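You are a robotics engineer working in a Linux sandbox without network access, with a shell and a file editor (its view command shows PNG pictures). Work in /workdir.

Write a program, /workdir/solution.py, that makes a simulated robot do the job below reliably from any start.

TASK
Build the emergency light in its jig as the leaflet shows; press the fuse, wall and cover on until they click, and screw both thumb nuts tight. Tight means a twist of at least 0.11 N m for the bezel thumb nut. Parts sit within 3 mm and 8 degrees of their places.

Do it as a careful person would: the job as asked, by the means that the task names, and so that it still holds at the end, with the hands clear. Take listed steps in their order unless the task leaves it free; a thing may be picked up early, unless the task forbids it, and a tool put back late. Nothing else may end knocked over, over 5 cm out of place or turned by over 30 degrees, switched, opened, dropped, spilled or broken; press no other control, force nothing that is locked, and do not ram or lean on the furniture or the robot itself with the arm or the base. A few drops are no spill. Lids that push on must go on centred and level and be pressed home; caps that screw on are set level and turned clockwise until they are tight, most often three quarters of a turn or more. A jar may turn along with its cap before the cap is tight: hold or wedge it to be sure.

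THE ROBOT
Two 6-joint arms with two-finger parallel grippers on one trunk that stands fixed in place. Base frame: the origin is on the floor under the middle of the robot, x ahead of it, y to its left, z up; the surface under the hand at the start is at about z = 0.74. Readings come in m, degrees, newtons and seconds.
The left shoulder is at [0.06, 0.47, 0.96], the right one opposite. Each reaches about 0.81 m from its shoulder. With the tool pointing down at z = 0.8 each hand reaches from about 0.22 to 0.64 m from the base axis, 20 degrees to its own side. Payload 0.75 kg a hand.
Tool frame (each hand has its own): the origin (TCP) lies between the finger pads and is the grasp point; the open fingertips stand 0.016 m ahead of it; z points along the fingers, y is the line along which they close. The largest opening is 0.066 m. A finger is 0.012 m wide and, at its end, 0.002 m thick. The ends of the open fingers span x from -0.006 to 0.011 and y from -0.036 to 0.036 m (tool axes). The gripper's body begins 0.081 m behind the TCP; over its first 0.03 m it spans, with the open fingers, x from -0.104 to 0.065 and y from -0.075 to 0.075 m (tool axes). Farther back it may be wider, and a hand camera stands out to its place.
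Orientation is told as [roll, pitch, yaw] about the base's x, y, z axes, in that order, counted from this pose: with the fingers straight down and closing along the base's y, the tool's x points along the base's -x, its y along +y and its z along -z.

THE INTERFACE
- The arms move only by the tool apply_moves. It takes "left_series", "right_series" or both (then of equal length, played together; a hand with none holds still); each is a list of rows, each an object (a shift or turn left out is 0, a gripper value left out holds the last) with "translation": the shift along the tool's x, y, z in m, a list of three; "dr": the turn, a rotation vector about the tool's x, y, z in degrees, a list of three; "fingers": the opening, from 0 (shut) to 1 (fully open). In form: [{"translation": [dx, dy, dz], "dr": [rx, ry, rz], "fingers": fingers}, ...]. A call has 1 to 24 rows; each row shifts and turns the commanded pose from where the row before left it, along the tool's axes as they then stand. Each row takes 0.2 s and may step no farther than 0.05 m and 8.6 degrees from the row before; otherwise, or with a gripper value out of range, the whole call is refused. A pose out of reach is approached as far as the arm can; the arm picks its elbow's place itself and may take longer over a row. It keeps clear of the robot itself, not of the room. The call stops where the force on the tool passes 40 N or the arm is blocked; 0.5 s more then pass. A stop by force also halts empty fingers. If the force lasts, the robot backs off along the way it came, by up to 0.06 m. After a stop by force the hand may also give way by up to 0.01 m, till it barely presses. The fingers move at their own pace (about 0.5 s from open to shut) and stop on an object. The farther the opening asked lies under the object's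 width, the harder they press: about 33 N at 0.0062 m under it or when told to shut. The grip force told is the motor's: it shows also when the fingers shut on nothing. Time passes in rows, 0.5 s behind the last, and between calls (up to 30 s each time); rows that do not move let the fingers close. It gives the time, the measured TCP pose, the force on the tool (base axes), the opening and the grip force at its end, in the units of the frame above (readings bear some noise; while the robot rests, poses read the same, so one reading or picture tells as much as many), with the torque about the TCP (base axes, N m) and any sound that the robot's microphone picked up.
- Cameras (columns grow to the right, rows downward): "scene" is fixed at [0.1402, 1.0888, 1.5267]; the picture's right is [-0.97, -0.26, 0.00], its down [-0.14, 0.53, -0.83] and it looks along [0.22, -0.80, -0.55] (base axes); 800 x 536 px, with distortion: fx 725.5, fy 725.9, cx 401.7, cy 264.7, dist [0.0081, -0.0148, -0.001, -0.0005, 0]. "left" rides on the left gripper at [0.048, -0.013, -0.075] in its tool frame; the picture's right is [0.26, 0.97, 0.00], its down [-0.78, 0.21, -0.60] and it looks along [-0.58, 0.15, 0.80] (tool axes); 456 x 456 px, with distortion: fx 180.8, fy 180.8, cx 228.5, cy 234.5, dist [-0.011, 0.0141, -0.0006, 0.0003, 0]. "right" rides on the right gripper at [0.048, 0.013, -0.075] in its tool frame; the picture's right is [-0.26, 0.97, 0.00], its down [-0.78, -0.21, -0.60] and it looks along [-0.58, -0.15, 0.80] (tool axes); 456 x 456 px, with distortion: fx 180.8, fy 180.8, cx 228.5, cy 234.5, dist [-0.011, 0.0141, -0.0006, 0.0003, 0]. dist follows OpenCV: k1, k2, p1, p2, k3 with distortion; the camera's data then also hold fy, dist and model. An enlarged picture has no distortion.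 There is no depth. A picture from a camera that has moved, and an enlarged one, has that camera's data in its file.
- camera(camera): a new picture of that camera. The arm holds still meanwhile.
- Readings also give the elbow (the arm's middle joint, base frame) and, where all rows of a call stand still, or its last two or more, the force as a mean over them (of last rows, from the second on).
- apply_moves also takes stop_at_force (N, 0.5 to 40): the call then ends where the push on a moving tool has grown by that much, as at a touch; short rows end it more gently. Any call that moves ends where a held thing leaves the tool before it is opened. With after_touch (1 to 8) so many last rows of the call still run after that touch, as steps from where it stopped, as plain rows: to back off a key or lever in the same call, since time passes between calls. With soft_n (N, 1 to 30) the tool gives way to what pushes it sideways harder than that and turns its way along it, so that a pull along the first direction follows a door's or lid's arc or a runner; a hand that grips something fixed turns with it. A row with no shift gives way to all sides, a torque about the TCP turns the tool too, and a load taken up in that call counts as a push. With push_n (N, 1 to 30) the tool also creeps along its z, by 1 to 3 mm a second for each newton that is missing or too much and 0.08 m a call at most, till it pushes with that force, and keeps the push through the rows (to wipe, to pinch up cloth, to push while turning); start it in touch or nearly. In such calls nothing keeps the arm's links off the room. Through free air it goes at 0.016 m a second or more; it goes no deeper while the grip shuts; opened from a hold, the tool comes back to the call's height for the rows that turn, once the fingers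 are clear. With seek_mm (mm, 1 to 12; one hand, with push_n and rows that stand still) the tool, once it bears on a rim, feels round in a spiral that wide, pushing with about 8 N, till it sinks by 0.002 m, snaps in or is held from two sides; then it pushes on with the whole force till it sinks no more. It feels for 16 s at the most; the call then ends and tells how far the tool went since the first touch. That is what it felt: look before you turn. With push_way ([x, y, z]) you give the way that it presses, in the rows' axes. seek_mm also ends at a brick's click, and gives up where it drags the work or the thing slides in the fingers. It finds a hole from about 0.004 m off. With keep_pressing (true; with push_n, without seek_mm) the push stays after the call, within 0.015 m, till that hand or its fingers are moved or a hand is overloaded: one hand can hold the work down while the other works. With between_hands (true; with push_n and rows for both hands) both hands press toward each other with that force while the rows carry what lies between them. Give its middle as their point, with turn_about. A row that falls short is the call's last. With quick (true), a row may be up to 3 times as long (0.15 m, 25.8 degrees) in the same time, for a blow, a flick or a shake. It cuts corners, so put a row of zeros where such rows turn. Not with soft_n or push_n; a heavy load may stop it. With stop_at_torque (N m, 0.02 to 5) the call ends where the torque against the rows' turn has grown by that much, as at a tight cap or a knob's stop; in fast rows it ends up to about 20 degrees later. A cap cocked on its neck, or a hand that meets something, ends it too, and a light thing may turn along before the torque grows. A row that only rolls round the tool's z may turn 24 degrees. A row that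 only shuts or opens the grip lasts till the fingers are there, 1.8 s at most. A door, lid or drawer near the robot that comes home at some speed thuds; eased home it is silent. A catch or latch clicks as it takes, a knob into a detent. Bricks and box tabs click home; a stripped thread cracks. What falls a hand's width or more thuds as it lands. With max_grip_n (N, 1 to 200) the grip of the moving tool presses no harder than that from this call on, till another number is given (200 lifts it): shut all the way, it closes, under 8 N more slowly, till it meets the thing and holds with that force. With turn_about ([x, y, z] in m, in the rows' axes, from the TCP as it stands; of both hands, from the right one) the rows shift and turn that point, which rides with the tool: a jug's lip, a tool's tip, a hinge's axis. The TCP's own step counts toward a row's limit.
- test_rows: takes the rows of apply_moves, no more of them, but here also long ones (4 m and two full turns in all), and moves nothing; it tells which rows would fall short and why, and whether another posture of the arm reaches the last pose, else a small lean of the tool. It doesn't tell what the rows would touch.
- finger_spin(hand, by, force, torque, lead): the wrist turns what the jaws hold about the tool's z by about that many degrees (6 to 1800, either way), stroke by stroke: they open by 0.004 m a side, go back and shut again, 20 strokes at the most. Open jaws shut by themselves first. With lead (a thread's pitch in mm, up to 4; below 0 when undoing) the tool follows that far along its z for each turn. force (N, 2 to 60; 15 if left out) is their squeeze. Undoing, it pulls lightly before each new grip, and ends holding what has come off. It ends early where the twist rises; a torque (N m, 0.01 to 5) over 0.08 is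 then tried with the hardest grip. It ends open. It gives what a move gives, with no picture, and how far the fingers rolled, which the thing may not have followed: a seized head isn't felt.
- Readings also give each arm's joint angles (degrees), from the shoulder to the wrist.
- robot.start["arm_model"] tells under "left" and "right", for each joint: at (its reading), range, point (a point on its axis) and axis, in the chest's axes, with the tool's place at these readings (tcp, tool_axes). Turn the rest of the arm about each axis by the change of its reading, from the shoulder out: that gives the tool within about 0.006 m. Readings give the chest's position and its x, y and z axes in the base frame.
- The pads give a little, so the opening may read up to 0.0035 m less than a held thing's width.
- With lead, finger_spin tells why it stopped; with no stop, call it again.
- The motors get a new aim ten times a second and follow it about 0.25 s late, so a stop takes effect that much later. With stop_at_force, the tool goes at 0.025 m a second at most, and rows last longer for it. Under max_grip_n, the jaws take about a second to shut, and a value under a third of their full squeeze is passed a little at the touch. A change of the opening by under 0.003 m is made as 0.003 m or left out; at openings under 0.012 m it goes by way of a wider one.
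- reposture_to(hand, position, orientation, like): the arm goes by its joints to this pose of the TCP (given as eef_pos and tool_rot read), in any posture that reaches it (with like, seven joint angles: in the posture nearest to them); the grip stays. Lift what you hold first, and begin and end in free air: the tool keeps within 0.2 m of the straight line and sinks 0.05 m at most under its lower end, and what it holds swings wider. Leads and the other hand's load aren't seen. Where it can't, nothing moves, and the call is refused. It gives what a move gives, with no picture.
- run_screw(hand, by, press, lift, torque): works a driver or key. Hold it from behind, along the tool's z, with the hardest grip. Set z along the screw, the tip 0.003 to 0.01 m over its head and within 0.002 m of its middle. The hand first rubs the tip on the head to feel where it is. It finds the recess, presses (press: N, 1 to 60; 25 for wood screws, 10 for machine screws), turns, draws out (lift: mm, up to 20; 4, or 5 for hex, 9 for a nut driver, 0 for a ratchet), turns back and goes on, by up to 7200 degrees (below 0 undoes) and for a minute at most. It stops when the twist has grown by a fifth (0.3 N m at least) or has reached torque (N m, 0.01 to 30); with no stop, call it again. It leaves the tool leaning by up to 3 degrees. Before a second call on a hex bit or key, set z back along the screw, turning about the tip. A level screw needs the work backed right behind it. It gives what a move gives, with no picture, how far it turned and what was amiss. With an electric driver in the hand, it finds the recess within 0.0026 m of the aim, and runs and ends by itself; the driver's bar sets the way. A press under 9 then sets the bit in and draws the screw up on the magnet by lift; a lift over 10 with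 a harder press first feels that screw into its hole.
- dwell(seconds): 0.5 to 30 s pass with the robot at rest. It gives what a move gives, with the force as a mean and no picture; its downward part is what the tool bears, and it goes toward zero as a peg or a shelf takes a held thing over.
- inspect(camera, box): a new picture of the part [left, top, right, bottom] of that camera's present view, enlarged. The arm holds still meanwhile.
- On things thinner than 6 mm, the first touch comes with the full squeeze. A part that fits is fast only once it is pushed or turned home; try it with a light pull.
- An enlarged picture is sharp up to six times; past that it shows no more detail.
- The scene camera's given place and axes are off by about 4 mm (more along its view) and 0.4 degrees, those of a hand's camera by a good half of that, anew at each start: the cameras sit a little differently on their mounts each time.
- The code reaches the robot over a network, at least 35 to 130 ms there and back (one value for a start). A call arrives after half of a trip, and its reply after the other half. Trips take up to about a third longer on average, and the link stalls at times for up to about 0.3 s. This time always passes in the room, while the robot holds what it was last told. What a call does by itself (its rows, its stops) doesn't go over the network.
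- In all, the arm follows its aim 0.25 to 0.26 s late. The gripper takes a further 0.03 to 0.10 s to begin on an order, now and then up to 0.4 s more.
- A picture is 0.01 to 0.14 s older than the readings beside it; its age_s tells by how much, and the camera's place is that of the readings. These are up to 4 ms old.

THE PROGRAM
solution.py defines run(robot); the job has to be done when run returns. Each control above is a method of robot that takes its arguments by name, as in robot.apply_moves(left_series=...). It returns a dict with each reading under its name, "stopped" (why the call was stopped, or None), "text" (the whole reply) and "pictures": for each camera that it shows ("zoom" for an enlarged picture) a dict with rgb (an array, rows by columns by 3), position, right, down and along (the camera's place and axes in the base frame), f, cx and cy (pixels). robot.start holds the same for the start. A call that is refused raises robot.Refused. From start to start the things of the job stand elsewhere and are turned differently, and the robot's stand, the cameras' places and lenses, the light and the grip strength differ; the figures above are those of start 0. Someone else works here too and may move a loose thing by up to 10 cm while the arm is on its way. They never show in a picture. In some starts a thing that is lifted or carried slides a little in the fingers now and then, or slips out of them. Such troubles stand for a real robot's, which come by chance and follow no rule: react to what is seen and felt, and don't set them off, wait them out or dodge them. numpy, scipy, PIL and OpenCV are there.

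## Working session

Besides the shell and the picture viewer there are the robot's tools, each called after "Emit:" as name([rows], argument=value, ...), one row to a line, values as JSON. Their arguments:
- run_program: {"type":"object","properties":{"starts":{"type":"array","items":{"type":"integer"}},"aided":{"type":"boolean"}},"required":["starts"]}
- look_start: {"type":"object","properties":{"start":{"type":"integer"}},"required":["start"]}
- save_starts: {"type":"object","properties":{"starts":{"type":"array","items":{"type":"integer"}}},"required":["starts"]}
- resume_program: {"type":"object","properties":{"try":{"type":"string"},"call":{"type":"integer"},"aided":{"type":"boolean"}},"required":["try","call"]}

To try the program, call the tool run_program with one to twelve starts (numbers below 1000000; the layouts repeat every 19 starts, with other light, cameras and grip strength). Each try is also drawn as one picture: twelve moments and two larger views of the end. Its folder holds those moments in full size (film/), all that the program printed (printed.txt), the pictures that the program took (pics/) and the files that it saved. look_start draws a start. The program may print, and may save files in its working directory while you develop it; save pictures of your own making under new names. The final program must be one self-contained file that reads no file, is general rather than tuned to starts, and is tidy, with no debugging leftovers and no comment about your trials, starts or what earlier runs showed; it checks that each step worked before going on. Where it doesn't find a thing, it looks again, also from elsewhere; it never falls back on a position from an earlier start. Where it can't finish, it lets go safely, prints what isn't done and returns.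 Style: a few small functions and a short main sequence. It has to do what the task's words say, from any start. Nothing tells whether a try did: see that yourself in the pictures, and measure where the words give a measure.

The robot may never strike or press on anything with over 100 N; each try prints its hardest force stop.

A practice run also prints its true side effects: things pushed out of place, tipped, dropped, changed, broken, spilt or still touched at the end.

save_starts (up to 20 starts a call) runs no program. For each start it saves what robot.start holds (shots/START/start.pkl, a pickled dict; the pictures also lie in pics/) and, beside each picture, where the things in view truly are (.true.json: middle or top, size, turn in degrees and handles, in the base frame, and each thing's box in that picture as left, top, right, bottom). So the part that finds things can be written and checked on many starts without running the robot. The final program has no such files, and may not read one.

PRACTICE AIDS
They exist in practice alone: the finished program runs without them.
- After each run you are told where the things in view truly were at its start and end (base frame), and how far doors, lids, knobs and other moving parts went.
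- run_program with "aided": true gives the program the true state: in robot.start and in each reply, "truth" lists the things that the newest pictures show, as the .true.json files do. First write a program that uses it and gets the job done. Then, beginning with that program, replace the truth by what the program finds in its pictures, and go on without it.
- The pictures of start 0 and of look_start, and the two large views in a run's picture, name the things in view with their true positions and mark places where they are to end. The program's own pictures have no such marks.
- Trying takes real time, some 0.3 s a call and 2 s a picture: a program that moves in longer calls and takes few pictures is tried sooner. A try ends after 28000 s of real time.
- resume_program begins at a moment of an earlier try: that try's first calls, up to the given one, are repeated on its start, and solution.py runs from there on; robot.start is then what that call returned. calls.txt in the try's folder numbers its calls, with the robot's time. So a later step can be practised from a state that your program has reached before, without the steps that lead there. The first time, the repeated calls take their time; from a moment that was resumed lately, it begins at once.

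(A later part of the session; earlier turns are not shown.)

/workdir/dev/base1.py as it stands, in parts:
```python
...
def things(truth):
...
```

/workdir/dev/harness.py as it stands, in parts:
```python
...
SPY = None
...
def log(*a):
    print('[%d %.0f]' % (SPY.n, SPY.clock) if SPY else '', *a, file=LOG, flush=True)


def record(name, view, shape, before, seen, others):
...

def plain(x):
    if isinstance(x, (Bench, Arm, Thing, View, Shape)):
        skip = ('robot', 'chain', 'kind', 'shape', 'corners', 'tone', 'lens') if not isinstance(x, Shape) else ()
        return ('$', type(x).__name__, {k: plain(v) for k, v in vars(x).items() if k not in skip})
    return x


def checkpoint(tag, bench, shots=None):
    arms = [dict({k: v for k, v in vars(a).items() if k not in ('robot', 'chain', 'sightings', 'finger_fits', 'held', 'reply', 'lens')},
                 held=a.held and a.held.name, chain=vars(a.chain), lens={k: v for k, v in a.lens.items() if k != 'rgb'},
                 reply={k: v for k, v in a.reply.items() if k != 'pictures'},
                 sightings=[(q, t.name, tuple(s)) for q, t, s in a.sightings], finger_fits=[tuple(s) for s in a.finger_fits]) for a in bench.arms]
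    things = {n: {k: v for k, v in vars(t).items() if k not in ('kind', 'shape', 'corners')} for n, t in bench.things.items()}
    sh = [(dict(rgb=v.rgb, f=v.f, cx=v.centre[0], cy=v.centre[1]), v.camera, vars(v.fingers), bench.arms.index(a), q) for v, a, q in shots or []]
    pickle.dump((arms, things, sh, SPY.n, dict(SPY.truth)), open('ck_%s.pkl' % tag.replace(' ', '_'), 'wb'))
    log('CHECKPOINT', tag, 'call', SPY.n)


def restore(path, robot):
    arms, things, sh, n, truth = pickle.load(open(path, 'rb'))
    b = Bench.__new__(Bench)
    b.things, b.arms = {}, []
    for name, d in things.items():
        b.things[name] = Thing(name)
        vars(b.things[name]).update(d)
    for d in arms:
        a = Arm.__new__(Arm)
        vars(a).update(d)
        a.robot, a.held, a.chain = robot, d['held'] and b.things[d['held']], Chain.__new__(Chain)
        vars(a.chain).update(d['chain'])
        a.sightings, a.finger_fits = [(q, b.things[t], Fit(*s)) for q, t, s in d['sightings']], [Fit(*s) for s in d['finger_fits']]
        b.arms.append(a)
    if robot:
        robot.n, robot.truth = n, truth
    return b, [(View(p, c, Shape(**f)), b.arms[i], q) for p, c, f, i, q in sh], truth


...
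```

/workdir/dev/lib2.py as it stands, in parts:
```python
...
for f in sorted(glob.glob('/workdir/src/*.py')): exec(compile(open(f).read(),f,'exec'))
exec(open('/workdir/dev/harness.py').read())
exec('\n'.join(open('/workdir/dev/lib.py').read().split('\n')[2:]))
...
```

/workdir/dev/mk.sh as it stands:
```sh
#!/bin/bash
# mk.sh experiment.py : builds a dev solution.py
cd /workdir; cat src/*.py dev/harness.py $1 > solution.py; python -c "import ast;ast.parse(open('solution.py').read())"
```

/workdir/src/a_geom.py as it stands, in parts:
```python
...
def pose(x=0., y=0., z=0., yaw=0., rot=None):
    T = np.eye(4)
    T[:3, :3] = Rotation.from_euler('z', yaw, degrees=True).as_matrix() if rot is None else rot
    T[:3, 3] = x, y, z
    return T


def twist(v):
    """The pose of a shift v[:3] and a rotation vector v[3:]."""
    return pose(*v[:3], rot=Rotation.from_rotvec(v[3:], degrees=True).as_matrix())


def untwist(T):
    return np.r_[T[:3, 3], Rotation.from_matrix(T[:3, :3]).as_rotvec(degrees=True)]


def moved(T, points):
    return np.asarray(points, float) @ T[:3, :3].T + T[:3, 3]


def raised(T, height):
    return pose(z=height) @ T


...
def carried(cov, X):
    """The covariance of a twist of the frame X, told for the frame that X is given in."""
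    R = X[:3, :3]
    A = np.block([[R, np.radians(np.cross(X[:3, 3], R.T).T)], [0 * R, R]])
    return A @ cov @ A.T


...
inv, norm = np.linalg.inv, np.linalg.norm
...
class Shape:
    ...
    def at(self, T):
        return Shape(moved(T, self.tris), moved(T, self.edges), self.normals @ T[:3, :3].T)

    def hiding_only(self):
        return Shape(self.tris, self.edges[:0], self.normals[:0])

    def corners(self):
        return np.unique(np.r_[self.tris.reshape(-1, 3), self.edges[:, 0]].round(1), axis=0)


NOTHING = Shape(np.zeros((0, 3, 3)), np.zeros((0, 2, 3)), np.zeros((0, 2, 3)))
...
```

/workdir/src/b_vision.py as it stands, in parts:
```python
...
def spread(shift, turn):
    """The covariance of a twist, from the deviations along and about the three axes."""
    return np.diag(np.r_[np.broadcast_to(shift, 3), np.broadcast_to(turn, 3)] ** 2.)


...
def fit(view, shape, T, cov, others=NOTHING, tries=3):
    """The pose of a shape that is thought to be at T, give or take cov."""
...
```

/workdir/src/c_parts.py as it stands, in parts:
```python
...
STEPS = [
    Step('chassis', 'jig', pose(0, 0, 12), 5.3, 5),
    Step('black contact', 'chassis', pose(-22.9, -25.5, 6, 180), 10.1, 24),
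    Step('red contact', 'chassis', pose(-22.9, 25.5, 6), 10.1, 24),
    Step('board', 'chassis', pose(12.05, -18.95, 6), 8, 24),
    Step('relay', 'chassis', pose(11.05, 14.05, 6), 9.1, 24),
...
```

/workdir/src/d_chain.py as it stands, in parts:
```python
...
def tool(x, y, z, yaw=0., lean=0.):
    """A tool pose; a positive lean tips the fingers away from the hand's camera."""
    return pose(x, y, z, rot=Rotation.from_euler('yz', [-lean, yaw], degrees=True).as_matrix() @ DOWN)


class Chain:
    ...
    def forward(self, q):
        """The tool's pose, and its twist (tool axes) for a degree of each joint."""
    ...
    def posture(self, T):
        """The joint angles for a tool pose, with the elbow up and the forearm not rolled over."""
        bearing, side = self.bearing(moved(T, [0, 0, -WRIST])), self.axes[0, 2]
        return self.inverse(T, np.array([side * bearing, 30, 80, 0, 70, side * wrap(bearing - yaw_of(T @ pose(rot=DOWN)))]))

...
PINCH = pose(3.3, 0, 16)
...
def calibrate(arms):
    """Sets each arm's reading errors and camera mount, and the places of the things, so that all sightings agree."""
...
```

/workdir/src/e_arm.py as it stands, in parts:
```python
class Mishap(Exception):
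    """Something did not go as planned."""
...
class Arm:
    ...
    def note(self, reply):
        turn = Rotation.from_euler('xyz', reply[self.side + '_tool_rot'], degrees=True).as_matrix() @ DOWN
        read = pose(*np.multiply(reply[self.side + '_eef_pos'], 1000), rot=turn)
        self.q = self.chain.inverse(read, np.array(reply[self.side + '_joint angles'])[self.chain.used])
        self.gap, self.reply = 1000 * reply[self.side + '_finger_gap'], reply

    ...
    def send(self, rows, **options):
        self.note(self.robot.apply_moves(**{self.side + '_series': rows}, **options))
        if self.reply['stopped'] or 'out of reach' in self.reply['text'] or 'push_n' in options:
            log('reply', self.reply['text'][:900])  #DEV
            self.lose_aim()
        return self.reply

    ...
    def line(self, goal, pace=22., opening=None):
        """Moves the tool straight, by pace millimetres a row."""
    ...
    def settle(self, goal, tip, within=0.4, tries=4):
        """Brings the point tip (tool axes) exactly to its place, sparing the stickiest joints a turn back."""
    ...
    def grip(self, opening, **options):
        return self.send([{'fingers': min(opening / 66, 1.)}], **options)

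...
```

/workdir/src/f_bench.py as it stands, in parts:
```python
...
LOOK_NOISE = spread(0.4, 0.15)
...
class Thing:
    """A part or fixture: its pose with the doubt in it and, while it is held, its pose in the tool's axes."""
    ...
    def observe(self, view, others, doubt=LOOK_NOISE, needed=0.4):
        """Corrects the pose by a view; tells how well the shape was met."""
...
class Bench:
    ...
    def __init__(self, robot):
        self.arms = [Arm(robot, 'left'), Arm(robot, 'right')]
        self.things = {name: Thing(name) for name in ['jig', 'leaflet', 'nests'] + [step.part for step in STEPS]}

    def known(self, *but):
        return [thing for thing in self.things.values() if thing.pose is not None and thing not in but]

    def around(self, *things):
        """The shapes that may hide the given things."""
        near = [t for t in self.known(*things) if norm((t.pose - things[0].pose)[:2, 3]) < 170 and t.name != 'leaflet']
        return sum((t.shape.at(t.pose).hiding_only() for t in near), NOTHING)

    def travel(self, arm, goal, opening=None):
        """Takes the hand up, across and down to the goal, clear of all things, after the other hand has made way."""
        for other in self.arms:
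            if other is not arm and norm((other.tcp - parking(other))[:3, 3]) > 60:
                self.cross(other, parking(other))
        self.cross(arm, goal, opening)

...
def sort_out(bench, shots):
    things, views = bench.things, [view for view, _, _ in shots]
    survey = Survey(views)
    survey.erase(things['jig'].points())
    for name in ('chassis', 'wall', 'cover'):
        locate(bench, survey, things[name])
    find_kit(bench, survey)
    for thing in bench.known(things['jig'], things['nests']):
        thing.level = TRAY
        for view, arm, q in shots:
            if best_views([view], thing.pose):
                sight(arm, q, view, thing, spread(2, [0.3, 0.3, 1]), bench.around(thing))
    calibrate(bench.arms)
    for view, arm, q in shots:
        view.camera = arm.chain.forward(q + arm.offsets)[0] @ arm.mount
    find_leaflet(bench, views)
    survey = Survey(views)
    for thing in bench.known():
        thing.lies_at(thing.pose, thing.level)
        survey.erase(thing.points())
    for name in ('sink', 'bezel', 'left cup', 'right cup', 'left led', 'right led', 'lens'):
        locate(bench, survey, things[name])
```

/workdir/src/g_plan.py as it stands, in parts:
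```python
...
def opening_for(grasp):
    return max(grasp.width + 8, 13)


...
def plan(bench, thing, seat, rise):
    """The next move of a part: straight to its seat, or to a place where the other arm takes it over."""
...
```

```bash
cd /workdir; cat > src/h_work.py <<'E'


# ---------------------------------------------------------------- picking up and putting down

FRAME = ('jig', 'chassis', 'wall', 'cover', 'sink')
FIRM_HOLD = spread([0.5, 0.25, 0.5], [0.7, 1, 0.7])
LOOSE_HOLD = spread([3, 0.5, 4], [2, 6, 2])


def look_at(bench, arm, thing, doubt=0.):
    """Looks whether a thing lies where it is thought to, and notes just where."""
    view = arm.look(thing.points(), 8 + 2 * doubt)
    return thing.observe(view, bench.around(thing), LOOK_NOISE + spread([doubt, doubt, 0], [0, 0, doubt])) >= 0.4


def look_at_work(bench, arm, points):
    """A view of the points, by which the jig with all that is built in it is put right for this arm's posture."""
    view, jig = arm.look(points, 12), bench.things['jig']
    built = [thing for thing in bench.known() if thing.built]
    shape = sum(((t.shape if t.name in FRAME else t.shape.hiding_only()).at(inv(jig.pose) @ t.pose) for t in built), NOTHING)
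    held = arm.held.shape.at(arm.tcp @ arm.held.in_hand) if arm.held else NOTHING
    seen = fit(view, shape, bench.jig_place, carried(spread(0.8, 0.2), inv(jig.pose) @ pose(*np.mean(points, 0))), held)
    record('work', view, shape, bench.jig_place, seen, held)  #DEV
    if seen.match > 0.3:
        shift = seen.pose @ inv(jig.pose)
        for thing in built:
            thing.pose = shift @ thing.pose
    return view


def look_at_held(bench, arm, view):
    """Corrects where the part sits in the fingers, be it where it was or slid a little."""
    thing = arm.held
    thing.pose, frame = arm.tcp @ thing.in_hand, inv(thing.in_hand) @ PINCH
    fits = [fit(view, thing.shape, thing.pose, carried(cov, frame), bench.around(thing)) for cov in (FIRM_HOLD, LOOSE_HOLD)]
    seen = fits[int(fits[1].match > fits[0].match + 0.06)]
    record('held ' + thing.name, view, thing.shape, thing.pose, seen, bench.around(thing))  #DEV
    log('   held', [round(float(f.match), 2) for f in fits], untwist(inv(thing.pose) @ fits[1].pose))  #DEV
    if seen.match > 0.3:
        thing.pose, thing.in_hand = seen.pose, inv(arm.tcp) @ seen.pose


def pick(bench, thing, move):
    arm, grasp, tip = move.arm, move.grasp, PINCH[:3, 3]
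    thing.pose = move.ends[0]
    depth = thing.corners[:, 2].max() - (grasp.tool @ PINCH)[2, 3]

    def hold(height=0.):
        return raised(thing.pose @ grasp.tool, height)

    bench.travel(arm, hold(depth + 40), 66)
    if not look_at(bench, arm, thing, 3):
        raise Mishap(f'the {thing.name} is not where it was')
    arm.line(hold(min(depth, 20) + 8), opening=opening_for(grasp))
    look_at(bench, arm, thing)
    arm.settle(hold(min(depth, 20) + 6), tip, 1, 2)
    arm.line(hold(1), 10)
    arm.settle(hold(), tip, 0.8, 2)
    look_at(bench, arm, thing)
    slip = untwist(inv(arm.tcp @ PINCH) @ hold() @ PINCH)
    arm.grip(0)
    log('  gripped', thing.name, 'gap %.1f' % arm.gap, 'width', grasp.width, 'slip', slip, arm.reply[arm.side + '_grip_force'])  #DEV
    if not -4.5 < arm.gap - grasp.width < 2.5:
        raise Mishap(f'the fingers missed the {thing.name}')
    thing.in_hand = PINCH @ twist(slip * [1, 0, 1, 0, 1, 0]) @ inv(grasp.tool @ PINCH)
    arm.held, thing.built = thing, False


def let_go(arm, grasp):
    thing, arm.held = arm.held, None
    thing.pose = arm.tcp @ thing.in_hand
    arm.grip(opening_for(grasp))
    arm.line(raised(arm.tcp, 35))


def insert(bench, arm, step, turn):
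    """Brings the held part down into its seat; where it lands on a rim, it is lifted and aimed anew."""
    thing = arm.held

    def seat(height=0.):
        return raised(bench.things[step.base].pose @ step.seat @ turn, height)

    def goal(height):
        return seat(height) @ inv(thing.in_hand)

    def look():
        points = np.r_[moved(arm.tcp @ thing.in_hand, thing.corners), moved(seat(step.entry), thing.corners * [1, 1, 0])]
        look_at_held(bench, arm, look_at_work(bench, arm, points))

    bench.travel(arm, goal(step.drop + 22))
    for attempt in range(3):
        look()
        if step.drop > step.entry + 5:
            arm.line(goal(step.drop + 6))
            arm.settle(goal(step.drop + 4), thing.in_hand[:3, 3], 0.8, 2)
        arm.line(goal(step.entry + 6), 10)
        look()
        arm.settle(goal(step.entry + 3), thing.in_hand[:3, 3])
        arm.line(goal(-4), 4)
        short = untwist(inv(seat()) @ arm.tcp @ thing.in_hand)
        log('  INSERT', thing.name, short, arm.reply[arm.side + '_ft_force'])  #DEV
        look()  #DEV
        if short[2] < max(step.entry - 2, 2):
            return
        arm.line(goal(step.entry + 16))
    raise Mishap(f'the {thing.name} does not go in')


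def fit_part(bench, step):
    thing = bench.things[step.part]
    seat = bench.things[step.base].pose @ step.seat
    move = plan(bench, thing, seat, step.drop)
    pick(bench, thing, move)
    checkpoint('held ' + step.part, bench)  #DEV
    insert(bench, move.arm, step, inv(seat) @ move.ends[1])
    let_go(move.arm, move.grasp)
    view = look_at_work(bench, move.arm, thing.points())
    thing.pose, thing.cov = bench.things[step.base].pose @ step.seat @ inv(seat) @ move.ends[1], spread([.4, .4, 1], 0.5)
    thing.observe(view, bench.around(thing))
    thing.built = True
E
python - <<'E'
p='/workdir/src/f_bench.py';s=open(p).read()
s=s.replace('''    calibrate(bench.arms)
    for view, arm, q in shots:''','''    calibrate(bench.arms)
    bench.jig_place = things['jig'].pose
    for view, arm, q in shots:''')
s=s.replace('''        self.things = {name: Thing(name) for name in ['jig', 'leaflet', 'nests'] + [step.part for step in STEPS]}
''','''        self.things = {name: Thing(name) for name in ['jig', 'leaflet', 'nests'] + [step.part for step in STEPS]}
        self.jig_place = None
''')
open(p,'w').write(s)
p='/workdir/dev/harness.py';s=open(p).read()
s=s.replace("pickle.dump((arms, things, sh, SPY.n, dict(SPY.truth))","things['$'] = {k: v for k, v in vars(bench).items() if k not in ('arms', 'things')}\n    pickle.dump((arms, things, sh, SPY.n, dict(SPY.truth))")
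s=s.replace("    for name, d in things.items():\n        b.things","    vars(b).update(things.pop('$', {}))\n    for name, d in things.items():\n        b.things")
a=s.index('def plain(x)');b=s.index('def checkpoint');s=s[:a]+s[b:]
open(p,'w').write(s)
E
cat > dev/exp4.py <<'E'
LIMIT=800
def dev_run(robot):
    bench,shots,_=restore('/workdir/runs/008_start0/ck_shots.pkl',robot)
    sort_out(bench,shots)
    for step in STEPS[:7]:
        checkpoint(step.part,bench)
        fit_part(bench,step)
E
dev/mk.sh dev/exp4.py
```

```text
(no output)
```

Emit:
resume_program(try="008_start0", call=92, aided=true)

```text
start 0: the program ran to its end; ended at 360 s after 200 calls; force stops 0; side effects: none; picture: runs/009_start0/film.png
truly, at the start (base frame, m): light chassis middle [0.346, 0.35, 0.759], turned -90.0 degrees; heat sink middle [0.335, 0.009, 0.75], turned -120.0 degrees; lamp lens middle [0.412, 0.204, 0.75], turned -90.0 degrees; reflector cup middle [0.49, 0.236, 0.756], turned -90.0 degrees; led module middle [0.639, 0.294, 0.748], turned 173.0 degrees; reflector cup middle [0.575, -0.04, 0.752], turned 43.0 degrees; led module middle [0.549, 0.195, 0.752], turned 0.0 degrees; lens bezel middle [0.538, -0.22, 0.75], turned -84.0 degrees; red battery contact middle [0.376, -0.154, 0.763], turned -84.0 degrees; black battery contact middle [0.308, -0.161, 0.763], turned -84.0 degrees; changeover relay middle [0.321, -0.217, 0.762], turned -84.0 degrees; charger board middle [0.384, -0.21, 0.757], turned -84.0 degrees; capacitor middle [0.327, -0.274, 0.757], turned -84.0 degrees; switch panel middle [0.46, -0.165, 0.761], turned -84.0 degrees; housing wall middle [0.454, 0.35, 0.772], turned -90.0 degrees; lamp cover middle [0.562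, 0.35, 0.785], turned -90.0 degrees
truly, at the end (base frame, m): light chassis middle [0.474, 0.02, 0.767], turned -90.0 degrees; heat sink middle [0.335, 0.009, 0.75], turned -120.0 degrees; lamp lens middle [0.412, 0.204, 0.75], turned -90.0 degrees; reflector cup middle [0.49, 0.236, 0.756], turned -90.0 degrees; led module middle [0.639, 0.294, 0.748], turned 173.0 degrees; reflector cup middle [0.575, -0.04, 0.752], turned 43.0 degrees; led module middle [0.549, 0.195, 0.752], turned 0.0 degrees; lens bezel middle [0.537, -0.22, 0.75], turned -84.0 degrees; black battery contact middle [0.454, 0.043, 0.777], turned 90.0 degrees; changeover relay middle [0.488, 0.009, 0.776], turned -90.0 degrees; charger board middle [0.453, 0.008, 0.771], turned -90.0 degrees; capacitor middle [0.488, -0.028, 0.771], turned -135.0 degrees; housing wall middle [0.454, 0.35, 0.772], turned -90.0 degrees; lamp cover middle [0.562, 0.35, 0.785], turned -90.0 degrees; cartridge fuse middle [0.46, -0.031, 0.779], turned -90.0 degrees; bezel thumb nut middle [0.392, -0.272, 0.754], turned -84.0 degrees
END calls 292 clock 360.4 real 232 cpu 64
```

```bash
cd /workdir; grep -v "calibrate\|locate\|leaflet" runs/009_start0/log.txt | cut -c1-200 | sed -n '/CHECKPOINT chassis/,$p' | grep -v CHECKP | head -150
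```

```text
[92 0] PLAN chassis left cost 1.3 direct 1.3 lean 10 grasp [-28.15   0.    18.37] 90 to [479.66  16.78 752.  ] -90 stretch [277, 574] room [[8, 8], [8, 8]]
[94 137]   fit#57 chassis m=0.63 n=1337 d=[-0.16  0.72 -0.23 -0.17 -0.04  0.04]
[96 139]   fit#58 chassis m=0.62 n=1208 d=[ 0.04  0.23 -0.13 -0.06  0.01 -0.01]
[96 139]    settle [ 2.31  0.26 -1.63 -0.05 -0.4   0.37]
[97 140]    settle [-0.04 -1.46  1.21 -0.08  0.03 -0.06]
[99 142]    settle [-1.24  1.7  -2.21  0.15  0.21  0.16]
[100 143]    settle [-0.62 -0.79  0.14  0.03  0.02  0.15]
[102 144]   fit#59 chassis m=0.68 n=1141 d=[ 0.05 -0.08 -0.33 -0.03  0.04  0.01]
[103 145]   gripped chassis gap 39.5 width 40.4 slip [-2.55 -0.25 -0.81  0.38 -0.45 -0.12] 33.1
[107 152]   fit#60 work m=0.79 n=820 d=[ 0.45 -0.07  0.33 -0.06 -0.   -0.02]
[107 152]   fit#61 held chassis m=0.67 n=1107 d=[ 0.05  0.08  0.25 -0.01 -0.32  0.08]
[107 152]    held [0.67, 0.67] [ 0.04  0.08  0.27 -0.   -0.33  0.07]
[109 154]   fit#62 work m=0.82 n=904 d=[ 0.43 -0.04  0.16 -0.07  0.05  0.02]
[109 154]   fit#63 held chassis m=0.65 n=1099 d=[-0.02 -0.02  0.   -0.1  -0.01 -0.02]
[109 154]    held [0.65, 0.66] [-0.03 -0.02  0.   -0.1  -0.02 -0.02]
[109 154]    settle [-0.78 -0.34 -2.42  0.35  0.1  -0.13]
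[110 155]    settle [ 0.41 -0.5   0.47 -0.34  0.05  0.31]
[111 156]    settle [ 0.16  1.27  0.29 -0.03  0.13  0.05]
[112 157]    settle [ 0.14 -0.38  0.65 -0.06 -0.46  0.05]
[114 160]   INSERT chassis [ 0.36  0.37  1.72  0.12 -0.17  0.23] [0.8, -1.3, 6.7]
[115 160]   fit#64 work m=0.73 n=997 d=[ 0.59 -0.03 -0.11 -0.14 -0.01 -0.01]
[115 160]   fit#65 held chassis m=0.65 n=1105 d=[ 0.1   0.2   0.19  0.77 -0.26 -0.24]
[115 160]    held [0.65, 0.65] [ 0.1   0.26  0.2   0.99 -0.3  -0.26]
[118 163]   fit#66 work m=0.66 n=1478 d=[ 0.61 -0.02 -0.25 -0.06 -0.02  0.02]
[118 163]   fit#67 chassis m=0.62 n=1154 d=[ 0.09  0.35 -0.81 -0.24 -0.07 -0.12]
[118 163] PLAN black contact right cost 3.2 direct 3.2 lean 30 grasp [ 0.  0. 31.] 0 to [454.73  39.21 757.04] 90 stretch [482, 566] room [[8, 8], [8, 8]]
[122 172]   fit#68 black contact m=0.82 n=255 d=[ 0.47 -0.19 -0.14  0.06 -0.02 -0.14]
[124 174]   fit#69 black contact m=0.89 n=299 d=[-0.18  0.   -0.35  0.04 -0.01  0.14]
[124 174]    settle [ 0.54  1.07 -0.33  0.2  -0.12  0.09]
[125 175]    settle [ 0.99  1.69  0.43  0.21 -0.06  0.17]
[127 177]    settle [-0.87 -1.39 -2.12 -0.5   0.26 -0.32]
[128 178]    settle [ 1.1   1.32  1.73  0.32 -0.13  0.13]
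[130 179]   fit#70 black contact m=0.86 n=272 d=[0.34 0.02 0.36 0.02 0.07 0.14]
[131 180]   gripped black contact gap 6.8 width 7.8 slip [-1.69 -0.21 -2.38  0.1   0.26  0.01] 33.2
[135 189]   fit#71 work m=0.67 n=1030 d=[-0.12 -0.06  0.03  0.21 -0.08 -0.11]
[135 189]   fit#72 held black contact m=0.79 n=183 d=[ 0.39 -0.43 -0.23 -0.7  -0.54 -0.11]
[135 189]    held [0.79, 0.82] [ 0.95 -0.59 -0.77 -0.88 -0.34 -0.18]
[136 190]    settle [ 0.21 -0.51 -1.01 -0.15  0.1  -0.03]
[138 192]   fit#73 work m=0.72 n=717 d=[-0.19  0.09 -0.19  0.14 -0.07 -0.07]
[138 192]   fit#74 held black contact m=0.82 n=218 d=[ 0.04 -0.05 -0.09 -0.21  0.09 -0.05]
[138 192]    held [0.82, 0.82] [ 0.33 -0.11 -0.43 -0.23  0.38 -0.07]
[138 192]    settle [-0.5   0.71 -3.23  0.15  0.16 -0.06]
[139 193]    settle [0.31 0.4  0.36 0.35 0.1  0.01]
[140 194]    settle [-0.16 -0.62  0.98 -0.36  0.05 -0.24]
[141 195]    settle [ 0.8   0.3   1.5  -0.18 -0.31  0.07]
[143 198]   INSERT black contact [ 2.13 -0.88  9.36  0.11 -0.66 -0.36] [-1.6, -3.6, 13.7]
[144 198]   fit#75 work m=0.72 n=634 d=[-0.53  0.11 -0.11  0.12 -0.09 -0.1 ]
[144 198]   fit#76 held black contact m=0.80 n=222 d=[-0.29  0.47 -0.05  0.6   0.51 -0.03]
[144 198]    held [0.8, 0.81] [-0.33  0.53 -0.16  0.77  0.89  0.04]
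[146 199]   fit#77 work m=0.74 n=661 d=[-0.27  0.02  0.02  0.12 -0.07 -0.05]
[146 199]   fit#78 held black contact m=0.82 n=230 d=[-0.09  0.    0.    0.09  0.14  0.12]
[146 199]    held [0.82, 0.82] [-0.07  0.03 -0.05  0.21  0.23  0.17]
[147 201]    settle [ 1.84  0.15 -0.05  0.48 -0.47 -0.12]
[148 202]    settle [-0.51 -0.23 -2.32 -0.19  0.09 -0.02]
[151 204]   fit#79 work m=0.72 n=729 d=[-0.13 -0.09  0.03  0.15 -0.07 -0.06]
[151 204]   fit#80 held black contact m=0.81 n=208 d=[ 0.1  -0.14 -0.05 -0.2  -0.07 -0.1 ]
[151 204]    held [0.81, 0.82] [ 0.28 -0.2  -0.23 -0.21  0.06 -0.25]
[151 204]    settle [-1.25 -1.24 -5.64 -0.43  0.53  0.2 ]
[152 205]    settle [ 0.23 -0.6  -0.63 -0.04  0.33  0.14]
[153 206]    settle [ 0.58  1.79  2.2   0.22 -0.46 -0.11]
[154 207]    settle [-1.14 -0.51  0.97 -0.07 -0.19 -0.07]
[156 210]   INSERT black contact [ 1.01  0.3   0.45 -0.34 -0.34 -0.05] [5.0, 4.2, 6.5]
[157 210]   fit#81 work m=0.74 n=664 d=[-0.25  0.08 -0.15  0.1  -0.04 -0.04]
[157 210]   fit#82 held black contact m=0.83 n=173 d=[-0.42 -0.01  0.05 -0.02  0.53 -0.01]
[157 210]    held [0.83, 0.81] [-1.78  0.11  0.6  -0.16  1.45 -0.  ]
[160 213]   fit#83 work m=0.69 n=887 d=[-0.51 -0.23  0.03  0.13 -0.06 -0.03]
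[160 213]   fit#84 black contact m=0.90 n=237 d=[ 0.11  0.41  0.17 -0.06  0.18 -0.01]
[169 228] PLAN red contact right cost 0.6 direct inf lean 10 grasp [ 0.    0.   27.87] 90 to [388. -44. 742.] -30 stretch [427, 504] room [[8, 8], [8, 8]]
[171 231]   fit#85 red contact m=0.81 n=276 d=[ 0.8  -0.   -0.36  0.11  0.03  0.5 ]
[173 232]   fit#86 red contact m=0.84 n=346 d=[ 0.09  0.17 -0.63  0.08  0.1  -0.01]
[173 232]    settle [-0.65  0.6  -5.34  0.36  0.06  0.11]
[174 234]    settle [0.61 0.85 0.24 0.09 0.08 0.06]
[176 236]    settle [ 0.23 -0.36 -1.48 -0.02  0.27 -0.25]
[177 236]   fit#87 red contact m=0.88 n=346 d=[ 0.05  0.07 -0.22  0.04  0.06  0.  ]
[178 237]   gripped red contact gap 12.7 width 13.7 slip [-0.18 -0.46  1.45  0.    0.2   0.22] 33.4
[181 241]   fit#88 work m=0.62 n=790 d=[ 0.01 -0.1   0.77  0.06  0.07  0.01]
[181 241]   fit#89 held red contact m=0.80 n=225 d=[ 0.29  0.11  0.17 -0.26 -0.29 -0.12]
[181 241]    held [0.8, 0.81] [ 0.36  0.07  0.08 -0.45 -0.38 -0.43]
[182 242]    settle [-0.23 -0.14 -1.06  0.35  0.19  0.14]
[184 244]   fit#90 work m=0.75 n=263 d=[ 0.53  0.24 -0.25 -0.07  0.   -0.06]
[184 244]   fit#91 held red contact m=0.82 n=255 d=[ 0.01  0.01 -0.03 -0.02 -0.09 -0.07]
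[184 244]    held [0.82, 0.82] [ 0.02  0.03 -0.09 -0.07 -0.06 -0.19]
[184 244]    settle [ 1.22 -0.51 -4.82 -0.3   0.31 -0.38]
[185 245]    settle [ 1.25 -0.01  0.94  0.18 -0.07 -0.14]
[186 246]    settle [-0.44 -0.93  0.63  0.01  0.03 -0.04]
[187 247]    settle [ 0.03  0.49  0.93  0.16 -0.29  0.12]
[189 250]   INSERT red contact [ 0.1   0.39 -2.15 -0.19 -0.03  0.03] [1.3, 0.3, 3.8]
[190 250]   fit#92 work m=0.69 n=90 d=[-0.16 -0.95 -0.31 -0.08  0.    0.02]
[190 250]   fit#93 held red contact m=0.82 n=278 d=[-0.   -0.23 -0.06 -0.31 -0.01 -0.05]
[190 250]    held [0.82, 0.83] [ 0.05 -0.59 -0.23 -1.11 -0.06 -0.28]
[193 254]   fit#94 work m=0.87 n=76 d=[ 0.16  0.05  0.   -0.03 -0.   -0.01]
[193 254]   fit#95 red contact m=0.83 n=316 d=[-0.18 -0.48 -2.46  0.07 -0.15 -0.24]
[193 254] PLAN board right cost 2.2 direct 2.2 lean 25 grasp [-7.   -2.2  16.11] 180 to [461.04   4.65 757.3 ] -91 stretch [379, 561] room [[8, 8], [4, 8]]
[195 256]   fit#96 board m=0.75 n=365 d=[ 1.52 -1.    0.03  0.05  0.    0.58]
[197 258]   fit#97 board m=0.79 n=452 d=[0.12 0.31 0.28 0.02 0.01 0.03]
[197 258]    settle [ 0.08  0.03 -3.42  0.06 -0.08  0.27]
[198 259]    settle [1.13 0.38 0.37 0.22 0.04 0.12]
[200 261]    settle [ 0.05 -0.87 -2.3  -0.15 -0.08 -0.22]
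[201 262]    settle [-1.86 -0.32  0.21 -0.08  0.29 -0.15]
[203 263]   fit#98 board m=0.81 n=439 d=[ 0.16 -0.17  0.14  0.07  0.06 -0.03]
[204 264]   gripped board gap 6.7 width 7.1 slip [-1.33  0.83 -0.55  0.26 -0.29 -0.21] 33.2
[207 268]   fit#99 work m=0.62 n=1184 d=[-0.23  0.06  0.02  0.19  0.03 -0.07]
[207 268]   fit#100 held board m=0.70 n=327 d=[ 0.09  0.09  0.1  -0.52  0.25  0.95]
[207 268]    held [0.7, 0.71] [ 0.25 -0.07  0.56 -0.59  0.79  1.27]
[208 269]    settle [-0.67 -0.12 -2.35  0.14 -0.25  0.1 ]
[209 270]    settle [ 0.98  1.02  3.25  0.25 -0.16  0.15]
[212 273]   fit#101 work m=0.68 n=820 d=[-0.14 -0.03  0.28  0.16  0.05 -0.07]
[212 273]   fit#102 held board m=0.77 n=374 d=[-0.07 -0.01 -0.04 -0.15  0.15  0.33]
[212 273]    held [0.77, 0.77] [-0.13 -0.04 -0.08 -0.21  0.17  0.44]
[212 273]    settle [-1.75 -1.01 -7.41 -0.55  0.33 -0.41]
[213 274]    settle [-0.57 -0.4  -0.55 -0.04  0.38  0.01]
[214 275]    settle [ 1.18 -0.08  2.27  0.03 -0.09  0.01]
[215 276]    settle [ 1.06  0.86  2.99 -0.09 -0.44 -0.05]
[217 278]   INSERT board [-0.52 -0.49  1.01 -0.16  0.27  0.13] [-10.2, -11.3, 8.0]
[218 278]   fit#103 work m=0.76 n=501 d=[-0.01  0.28  0.3   0.08  0.03 -0.03]
[218 278]   fit#104 held board m=0.75 n=345 d=[ 0.26 -0.14  0.08 -0.21 -0.29 -0.  ]
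[218 278]    held [0.75, 0.76] [ 0.97 -0.38  0.68 -0.35 -0.63 -0.04]
[221 282]   fit#105 work m=0.68 n=892 d=[-0.29  0.06  0.22  0.13  0.04 -0.01]
[221 282]   fit#106 board m=0.71 n=402 d=[-0.03 -0.55  0.7   0.15  0.02 -0.  ]
[221 282] PLAN relay right cost 3.4 direct 3.4 lean 30 grasp [ 0.   0.  14.5] 180 to [494.     5.8  757.39] -91 stretch [311, 570] room [[8, 8], [4, 8]]
[223 285]   fit#107 relay m=0.91 n=236 d=[ 1.29 -1.3  -0.96 -0.02  0.11  0.41]
[225 287]   fit#108 relay m=0.89 n=331 d=[-0.16  0.17  0.52  0.14  0.07 -0.13]
[225 287]    settle [ 1.13  0.45 -0.44  0.06  0.12 -0.11]
[226 288]    settle [ 2.26  0.54  0.77  0.28 -0.01 -0.14]
[228 290]    settle [-2.18  0.17 -1.96 -0.18 -0.13  0.31]
[229 291]    settle [-0.81 -1.23 -0.15 -0.19  0.13 -0.24]
[231 292]   fit#109 relay m=0.86 n=259 d=[ 0.21  0.04  0.2  -0.05  0.15  0.  ]
[232 293]   gripped relay gap 26.2 width 27.2 slip [-0.52 -0.27 -0.79  0.2   0.01  0.29] 33.6
[235 297]   fit#110 work m=0.62 n=790 d=[-0.26  0.    0.08  0.17 -0.05 -0.02]
[235 297]   fit#111 held relay m=0.86 n=206 d=[ 0.37 -0.01  0.45 -0.19 -1.85 -0.02]
[235 297]    held [0.86, 0.87] [ 0.5  -0.04  0.47 -0.29 -2.12 -0.01]
[236 299]    settle [ 0.47  1.09  1.06  0.65 -0.32  0.08]
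[237 300]    settle [ 0.92 -0.05  2.03  0.36 -0.21 -0.07]
[240 302]   fit#112 work m=0.77 n=347 d=[ 0.02 -0.29  0.71  0.03  0.03  0.05]
[240 302]   fit#113 held relay m=0.85 n=214 d=[ 0.26 -0.08  0.24 -0.1  -0.08  0.06]
[240 302]    held [0.85, 0.87] [ 0.41 -0.08  0.38 -0.01 -0.01  0.07]
[240 302]    settle [-1.47  0.88 -5.01 -0.14  0.24 -0.02]
[241 303]    settle [ 1.78  0.24  1.77  0.33 -0.08 -0.1 ]
[242 304]    settle [ 0.71  0.3   2.76  0.23 -0.16 -0.05]
[243 305]    settle [-1.18 -0.86 -0.51 -0.36  0.04 -0.24]
[245 308]   INSERT relay [-0.98  0.12  0.86 -0.32 -0.03  0.05] [-4.9, -4.7, 6.8]
[246 308]   fit#114 work m=0.82 n=618 d=[ 0.03  0.01  0.49  0.01 -0.03  0.08]
[246 308]   fit#115 held relay m=0.84 n=196 d=[-0.13 -0.01  0.17 -0.04  0.39 -0.07]
[246 308]    held [0.84, 0.84] [-0.14 -0.01  0.21  0.    0.49 -0.1 ]
[249 312]   fit#116 work m=0.65 n=1306 d=[ 0.16 -0.12  0.65  0.06 -0.06 -0.03]
[249 312]   fit#117 relay m=0.88 n=223 d=[-0.78  0.39 -0.12  0.24 -0.93  0.1 ]
[249 312] PLAN fuse right cost 1.7 direct 1.7 lean 15 grasp [ 0.    0.   14.29] 0 to [464.47 -33.4  758.  ] 89 stretch [294, 558] room [[8, 8], [4, 8]]
[253 318]   fit#118 fuse m=0.87 n=313 d=[-1.89  0.51  0.07  0.09  0.16  0.13]
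[255 319]   fit#119 fuse m=0.90 n=359 d=[0.18 0.23 0.   0.07 0.01 0.03]
[255 319]    settle [-1.45 -0.01 -4.34  0.11  0.12 -0.1 ]
```

View /workdir/runs/009_start0/film.png

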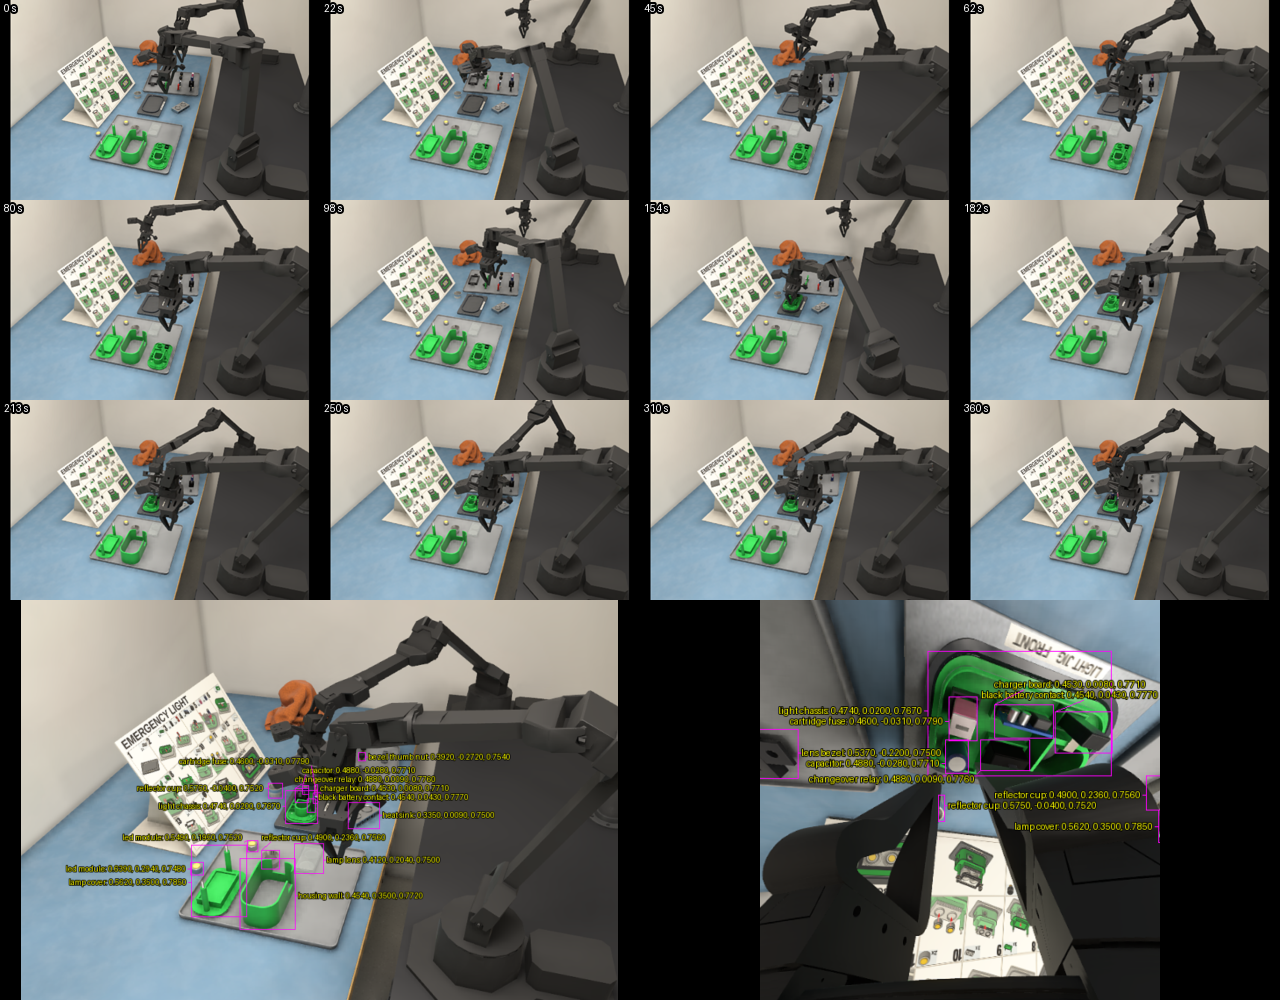

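```bash
cd /workdir; cat > dev/exp5.py <<'E'
LIMIT=800
def dev_run(robot):
    bench,shots,_=restore('/workdir/runs/008_start0/ck_shots.pkl',robot)
    arm=bench.arms[1];D=[]
    bench.travel(arm,tool(470,0,880,90,20),20);arm.line(tool(470,0,850,90,20))
    def rec(tag): D.append((tag,arm.aim.copy(),arm.q.copy(),arm.tcp,arm.reply['right_ft_force'],arm.reply['right_moment'],arm.reply['clock']))
    Z={'translation':[0,0,0]}
    for k in range(20): arm.send([Z]);rec('zero')
    for k in range(12): arm.send([Z]*8);rec('zero8')
    for k in range(8): arm.note(robot.dwell(seconds=.5));rec('dwell')
    for k in range(10): arm.grip(20+8*(k%2));rec('grip')
    for k in range(10): arm.send([{'translation':[0,0,0.00001]}]);rec('tiny')
    def step(dq,n=1,**o):
        A=arm.chain.forward(arm.aim)[0];arm.aim=arm.aim+dq;v=untwist(inv(A)@arm.chain.forward(arm.aim)[0])/n
        arm.send([{'translation':(v[:3]/1000).tolist(),'dr':v[3:].tolist()}]*n,**o)
    for k in range(16): step(np.array([.1,.1,.1,.1,.1,.1]));rec('up')
    for k in range(24): step(-np.array([.1,.1,.1,.1,.1,.1]));rec('down')
    for k in range(12): step(np.array([.1,.1,.1,.1,.1,.1]),stop_at_force=20);rec('force')
    for k in range(12): step(np.array([.1,.1,.1,.1,.1,.1]),6);rec('slow')
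    pickle.dump((D,vars(arm.chain)),open('d.pkl','wb'))
E
dev/mk.sh dev/exp5.py
```

```text
(no output)
```

Emit:
resume_program(try="008_start0", call=92)

```text
start 0: the program ran to its end; ended at 244 s after 128 calls; force stops 0; side effects: none; picture: runs/010_start0/film.png
truly, at the start (base frame, m): light chassis middle [0.346, 0.35, 0.759], turned -90.0 degrees; heat sink middle [0.335, 0.009, 0.75], turned -120.0 degrees; lamp lens middle [0.412, 0.204, 0.75], turned -90.0 degrees; reflector cup middle [0.49, 0.236, 0.756], turned -90.0 degrees; led module middle [0.639, 0.294, 0.748], turned 173.0 degrees; reflector cup middle [0.575, -0.04, 0.752], turned 43.0 degrees; led module middle [0.549, 0.195, 0.752], turned 0.0 degrees; lens bezel middle [0.538, -0.22, 0.75], turned -84.0 degrees; red battery contact middle [0.376, -0.154, 0.763], turned -84.0 degrees; black battery contact middle [0.308, -0.161, 0.763], turned -84.0 degrees; changeover relay middle [0.321, -0.217, 0.762], turned -84.0 degrees; charger board middle [0.384, -0.21, 0.757], turned -84.0 degrees; capacitor middle [0.327, -0.274, 0.757], turned -84.0 degrees; switch panel middle [0.46, -0.165, 0.761], turned -84.0 degrees; housing wall middle [0.454, 0.35, 0.772], turned -90.0 degrees; lamp cover middle [0.562, 0.35, 0.785], turned -90.0 degrees
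truly, at the end (base frame, m): light chassis middle [0.346, 0.35, 0.759], turned -90.0 degrees; heat sink middle [0.335, 0.009, 0.75], turned -120.0 degrees; lamp lens middle [0.412, 0.204, 0.75], turned -90.0 degrees; reflector cup middle [0.49, 0.236, 0.756], turned -90.0 degrees; led module middle [0.639, 0.294, 0.748], turned 173.0 degrees; reflector cup middle [0.575, -0.04, 0.752], turned 43.0 degrees; led module middle [0.549, 0.195, 0.752], turned 0.0 degrees; black battery contact middle [0.308, -0.161, 0.763], turned -84.0 degrees; changeover relay middle [0.321, -0.217, 0.762], turned -84.0 degrees; charger board middle [0.384, -0.21, 0.757], turned -84.0 degrees; capacitor middle [0.327, -0.274, 0.757], turned -84.0 degrees; housing wall middle [0.454, 0.35, 0.772], turned -90.0 degrees; lamp cover middle [0.562, 0.35, 0.785], turned -90.0 degrees; cartridge fuse middle [0.332, -0.326, 0.756], turned -84.0 degrees; bezel thumb nut middle [0.393, -0.271, 0.754], turned -84.0 degrees; light jig middle [0.474, 0.02, 0.749], turned -90.0 degrees
END calls 220 clock 244.0 real 62 cpu 1
```

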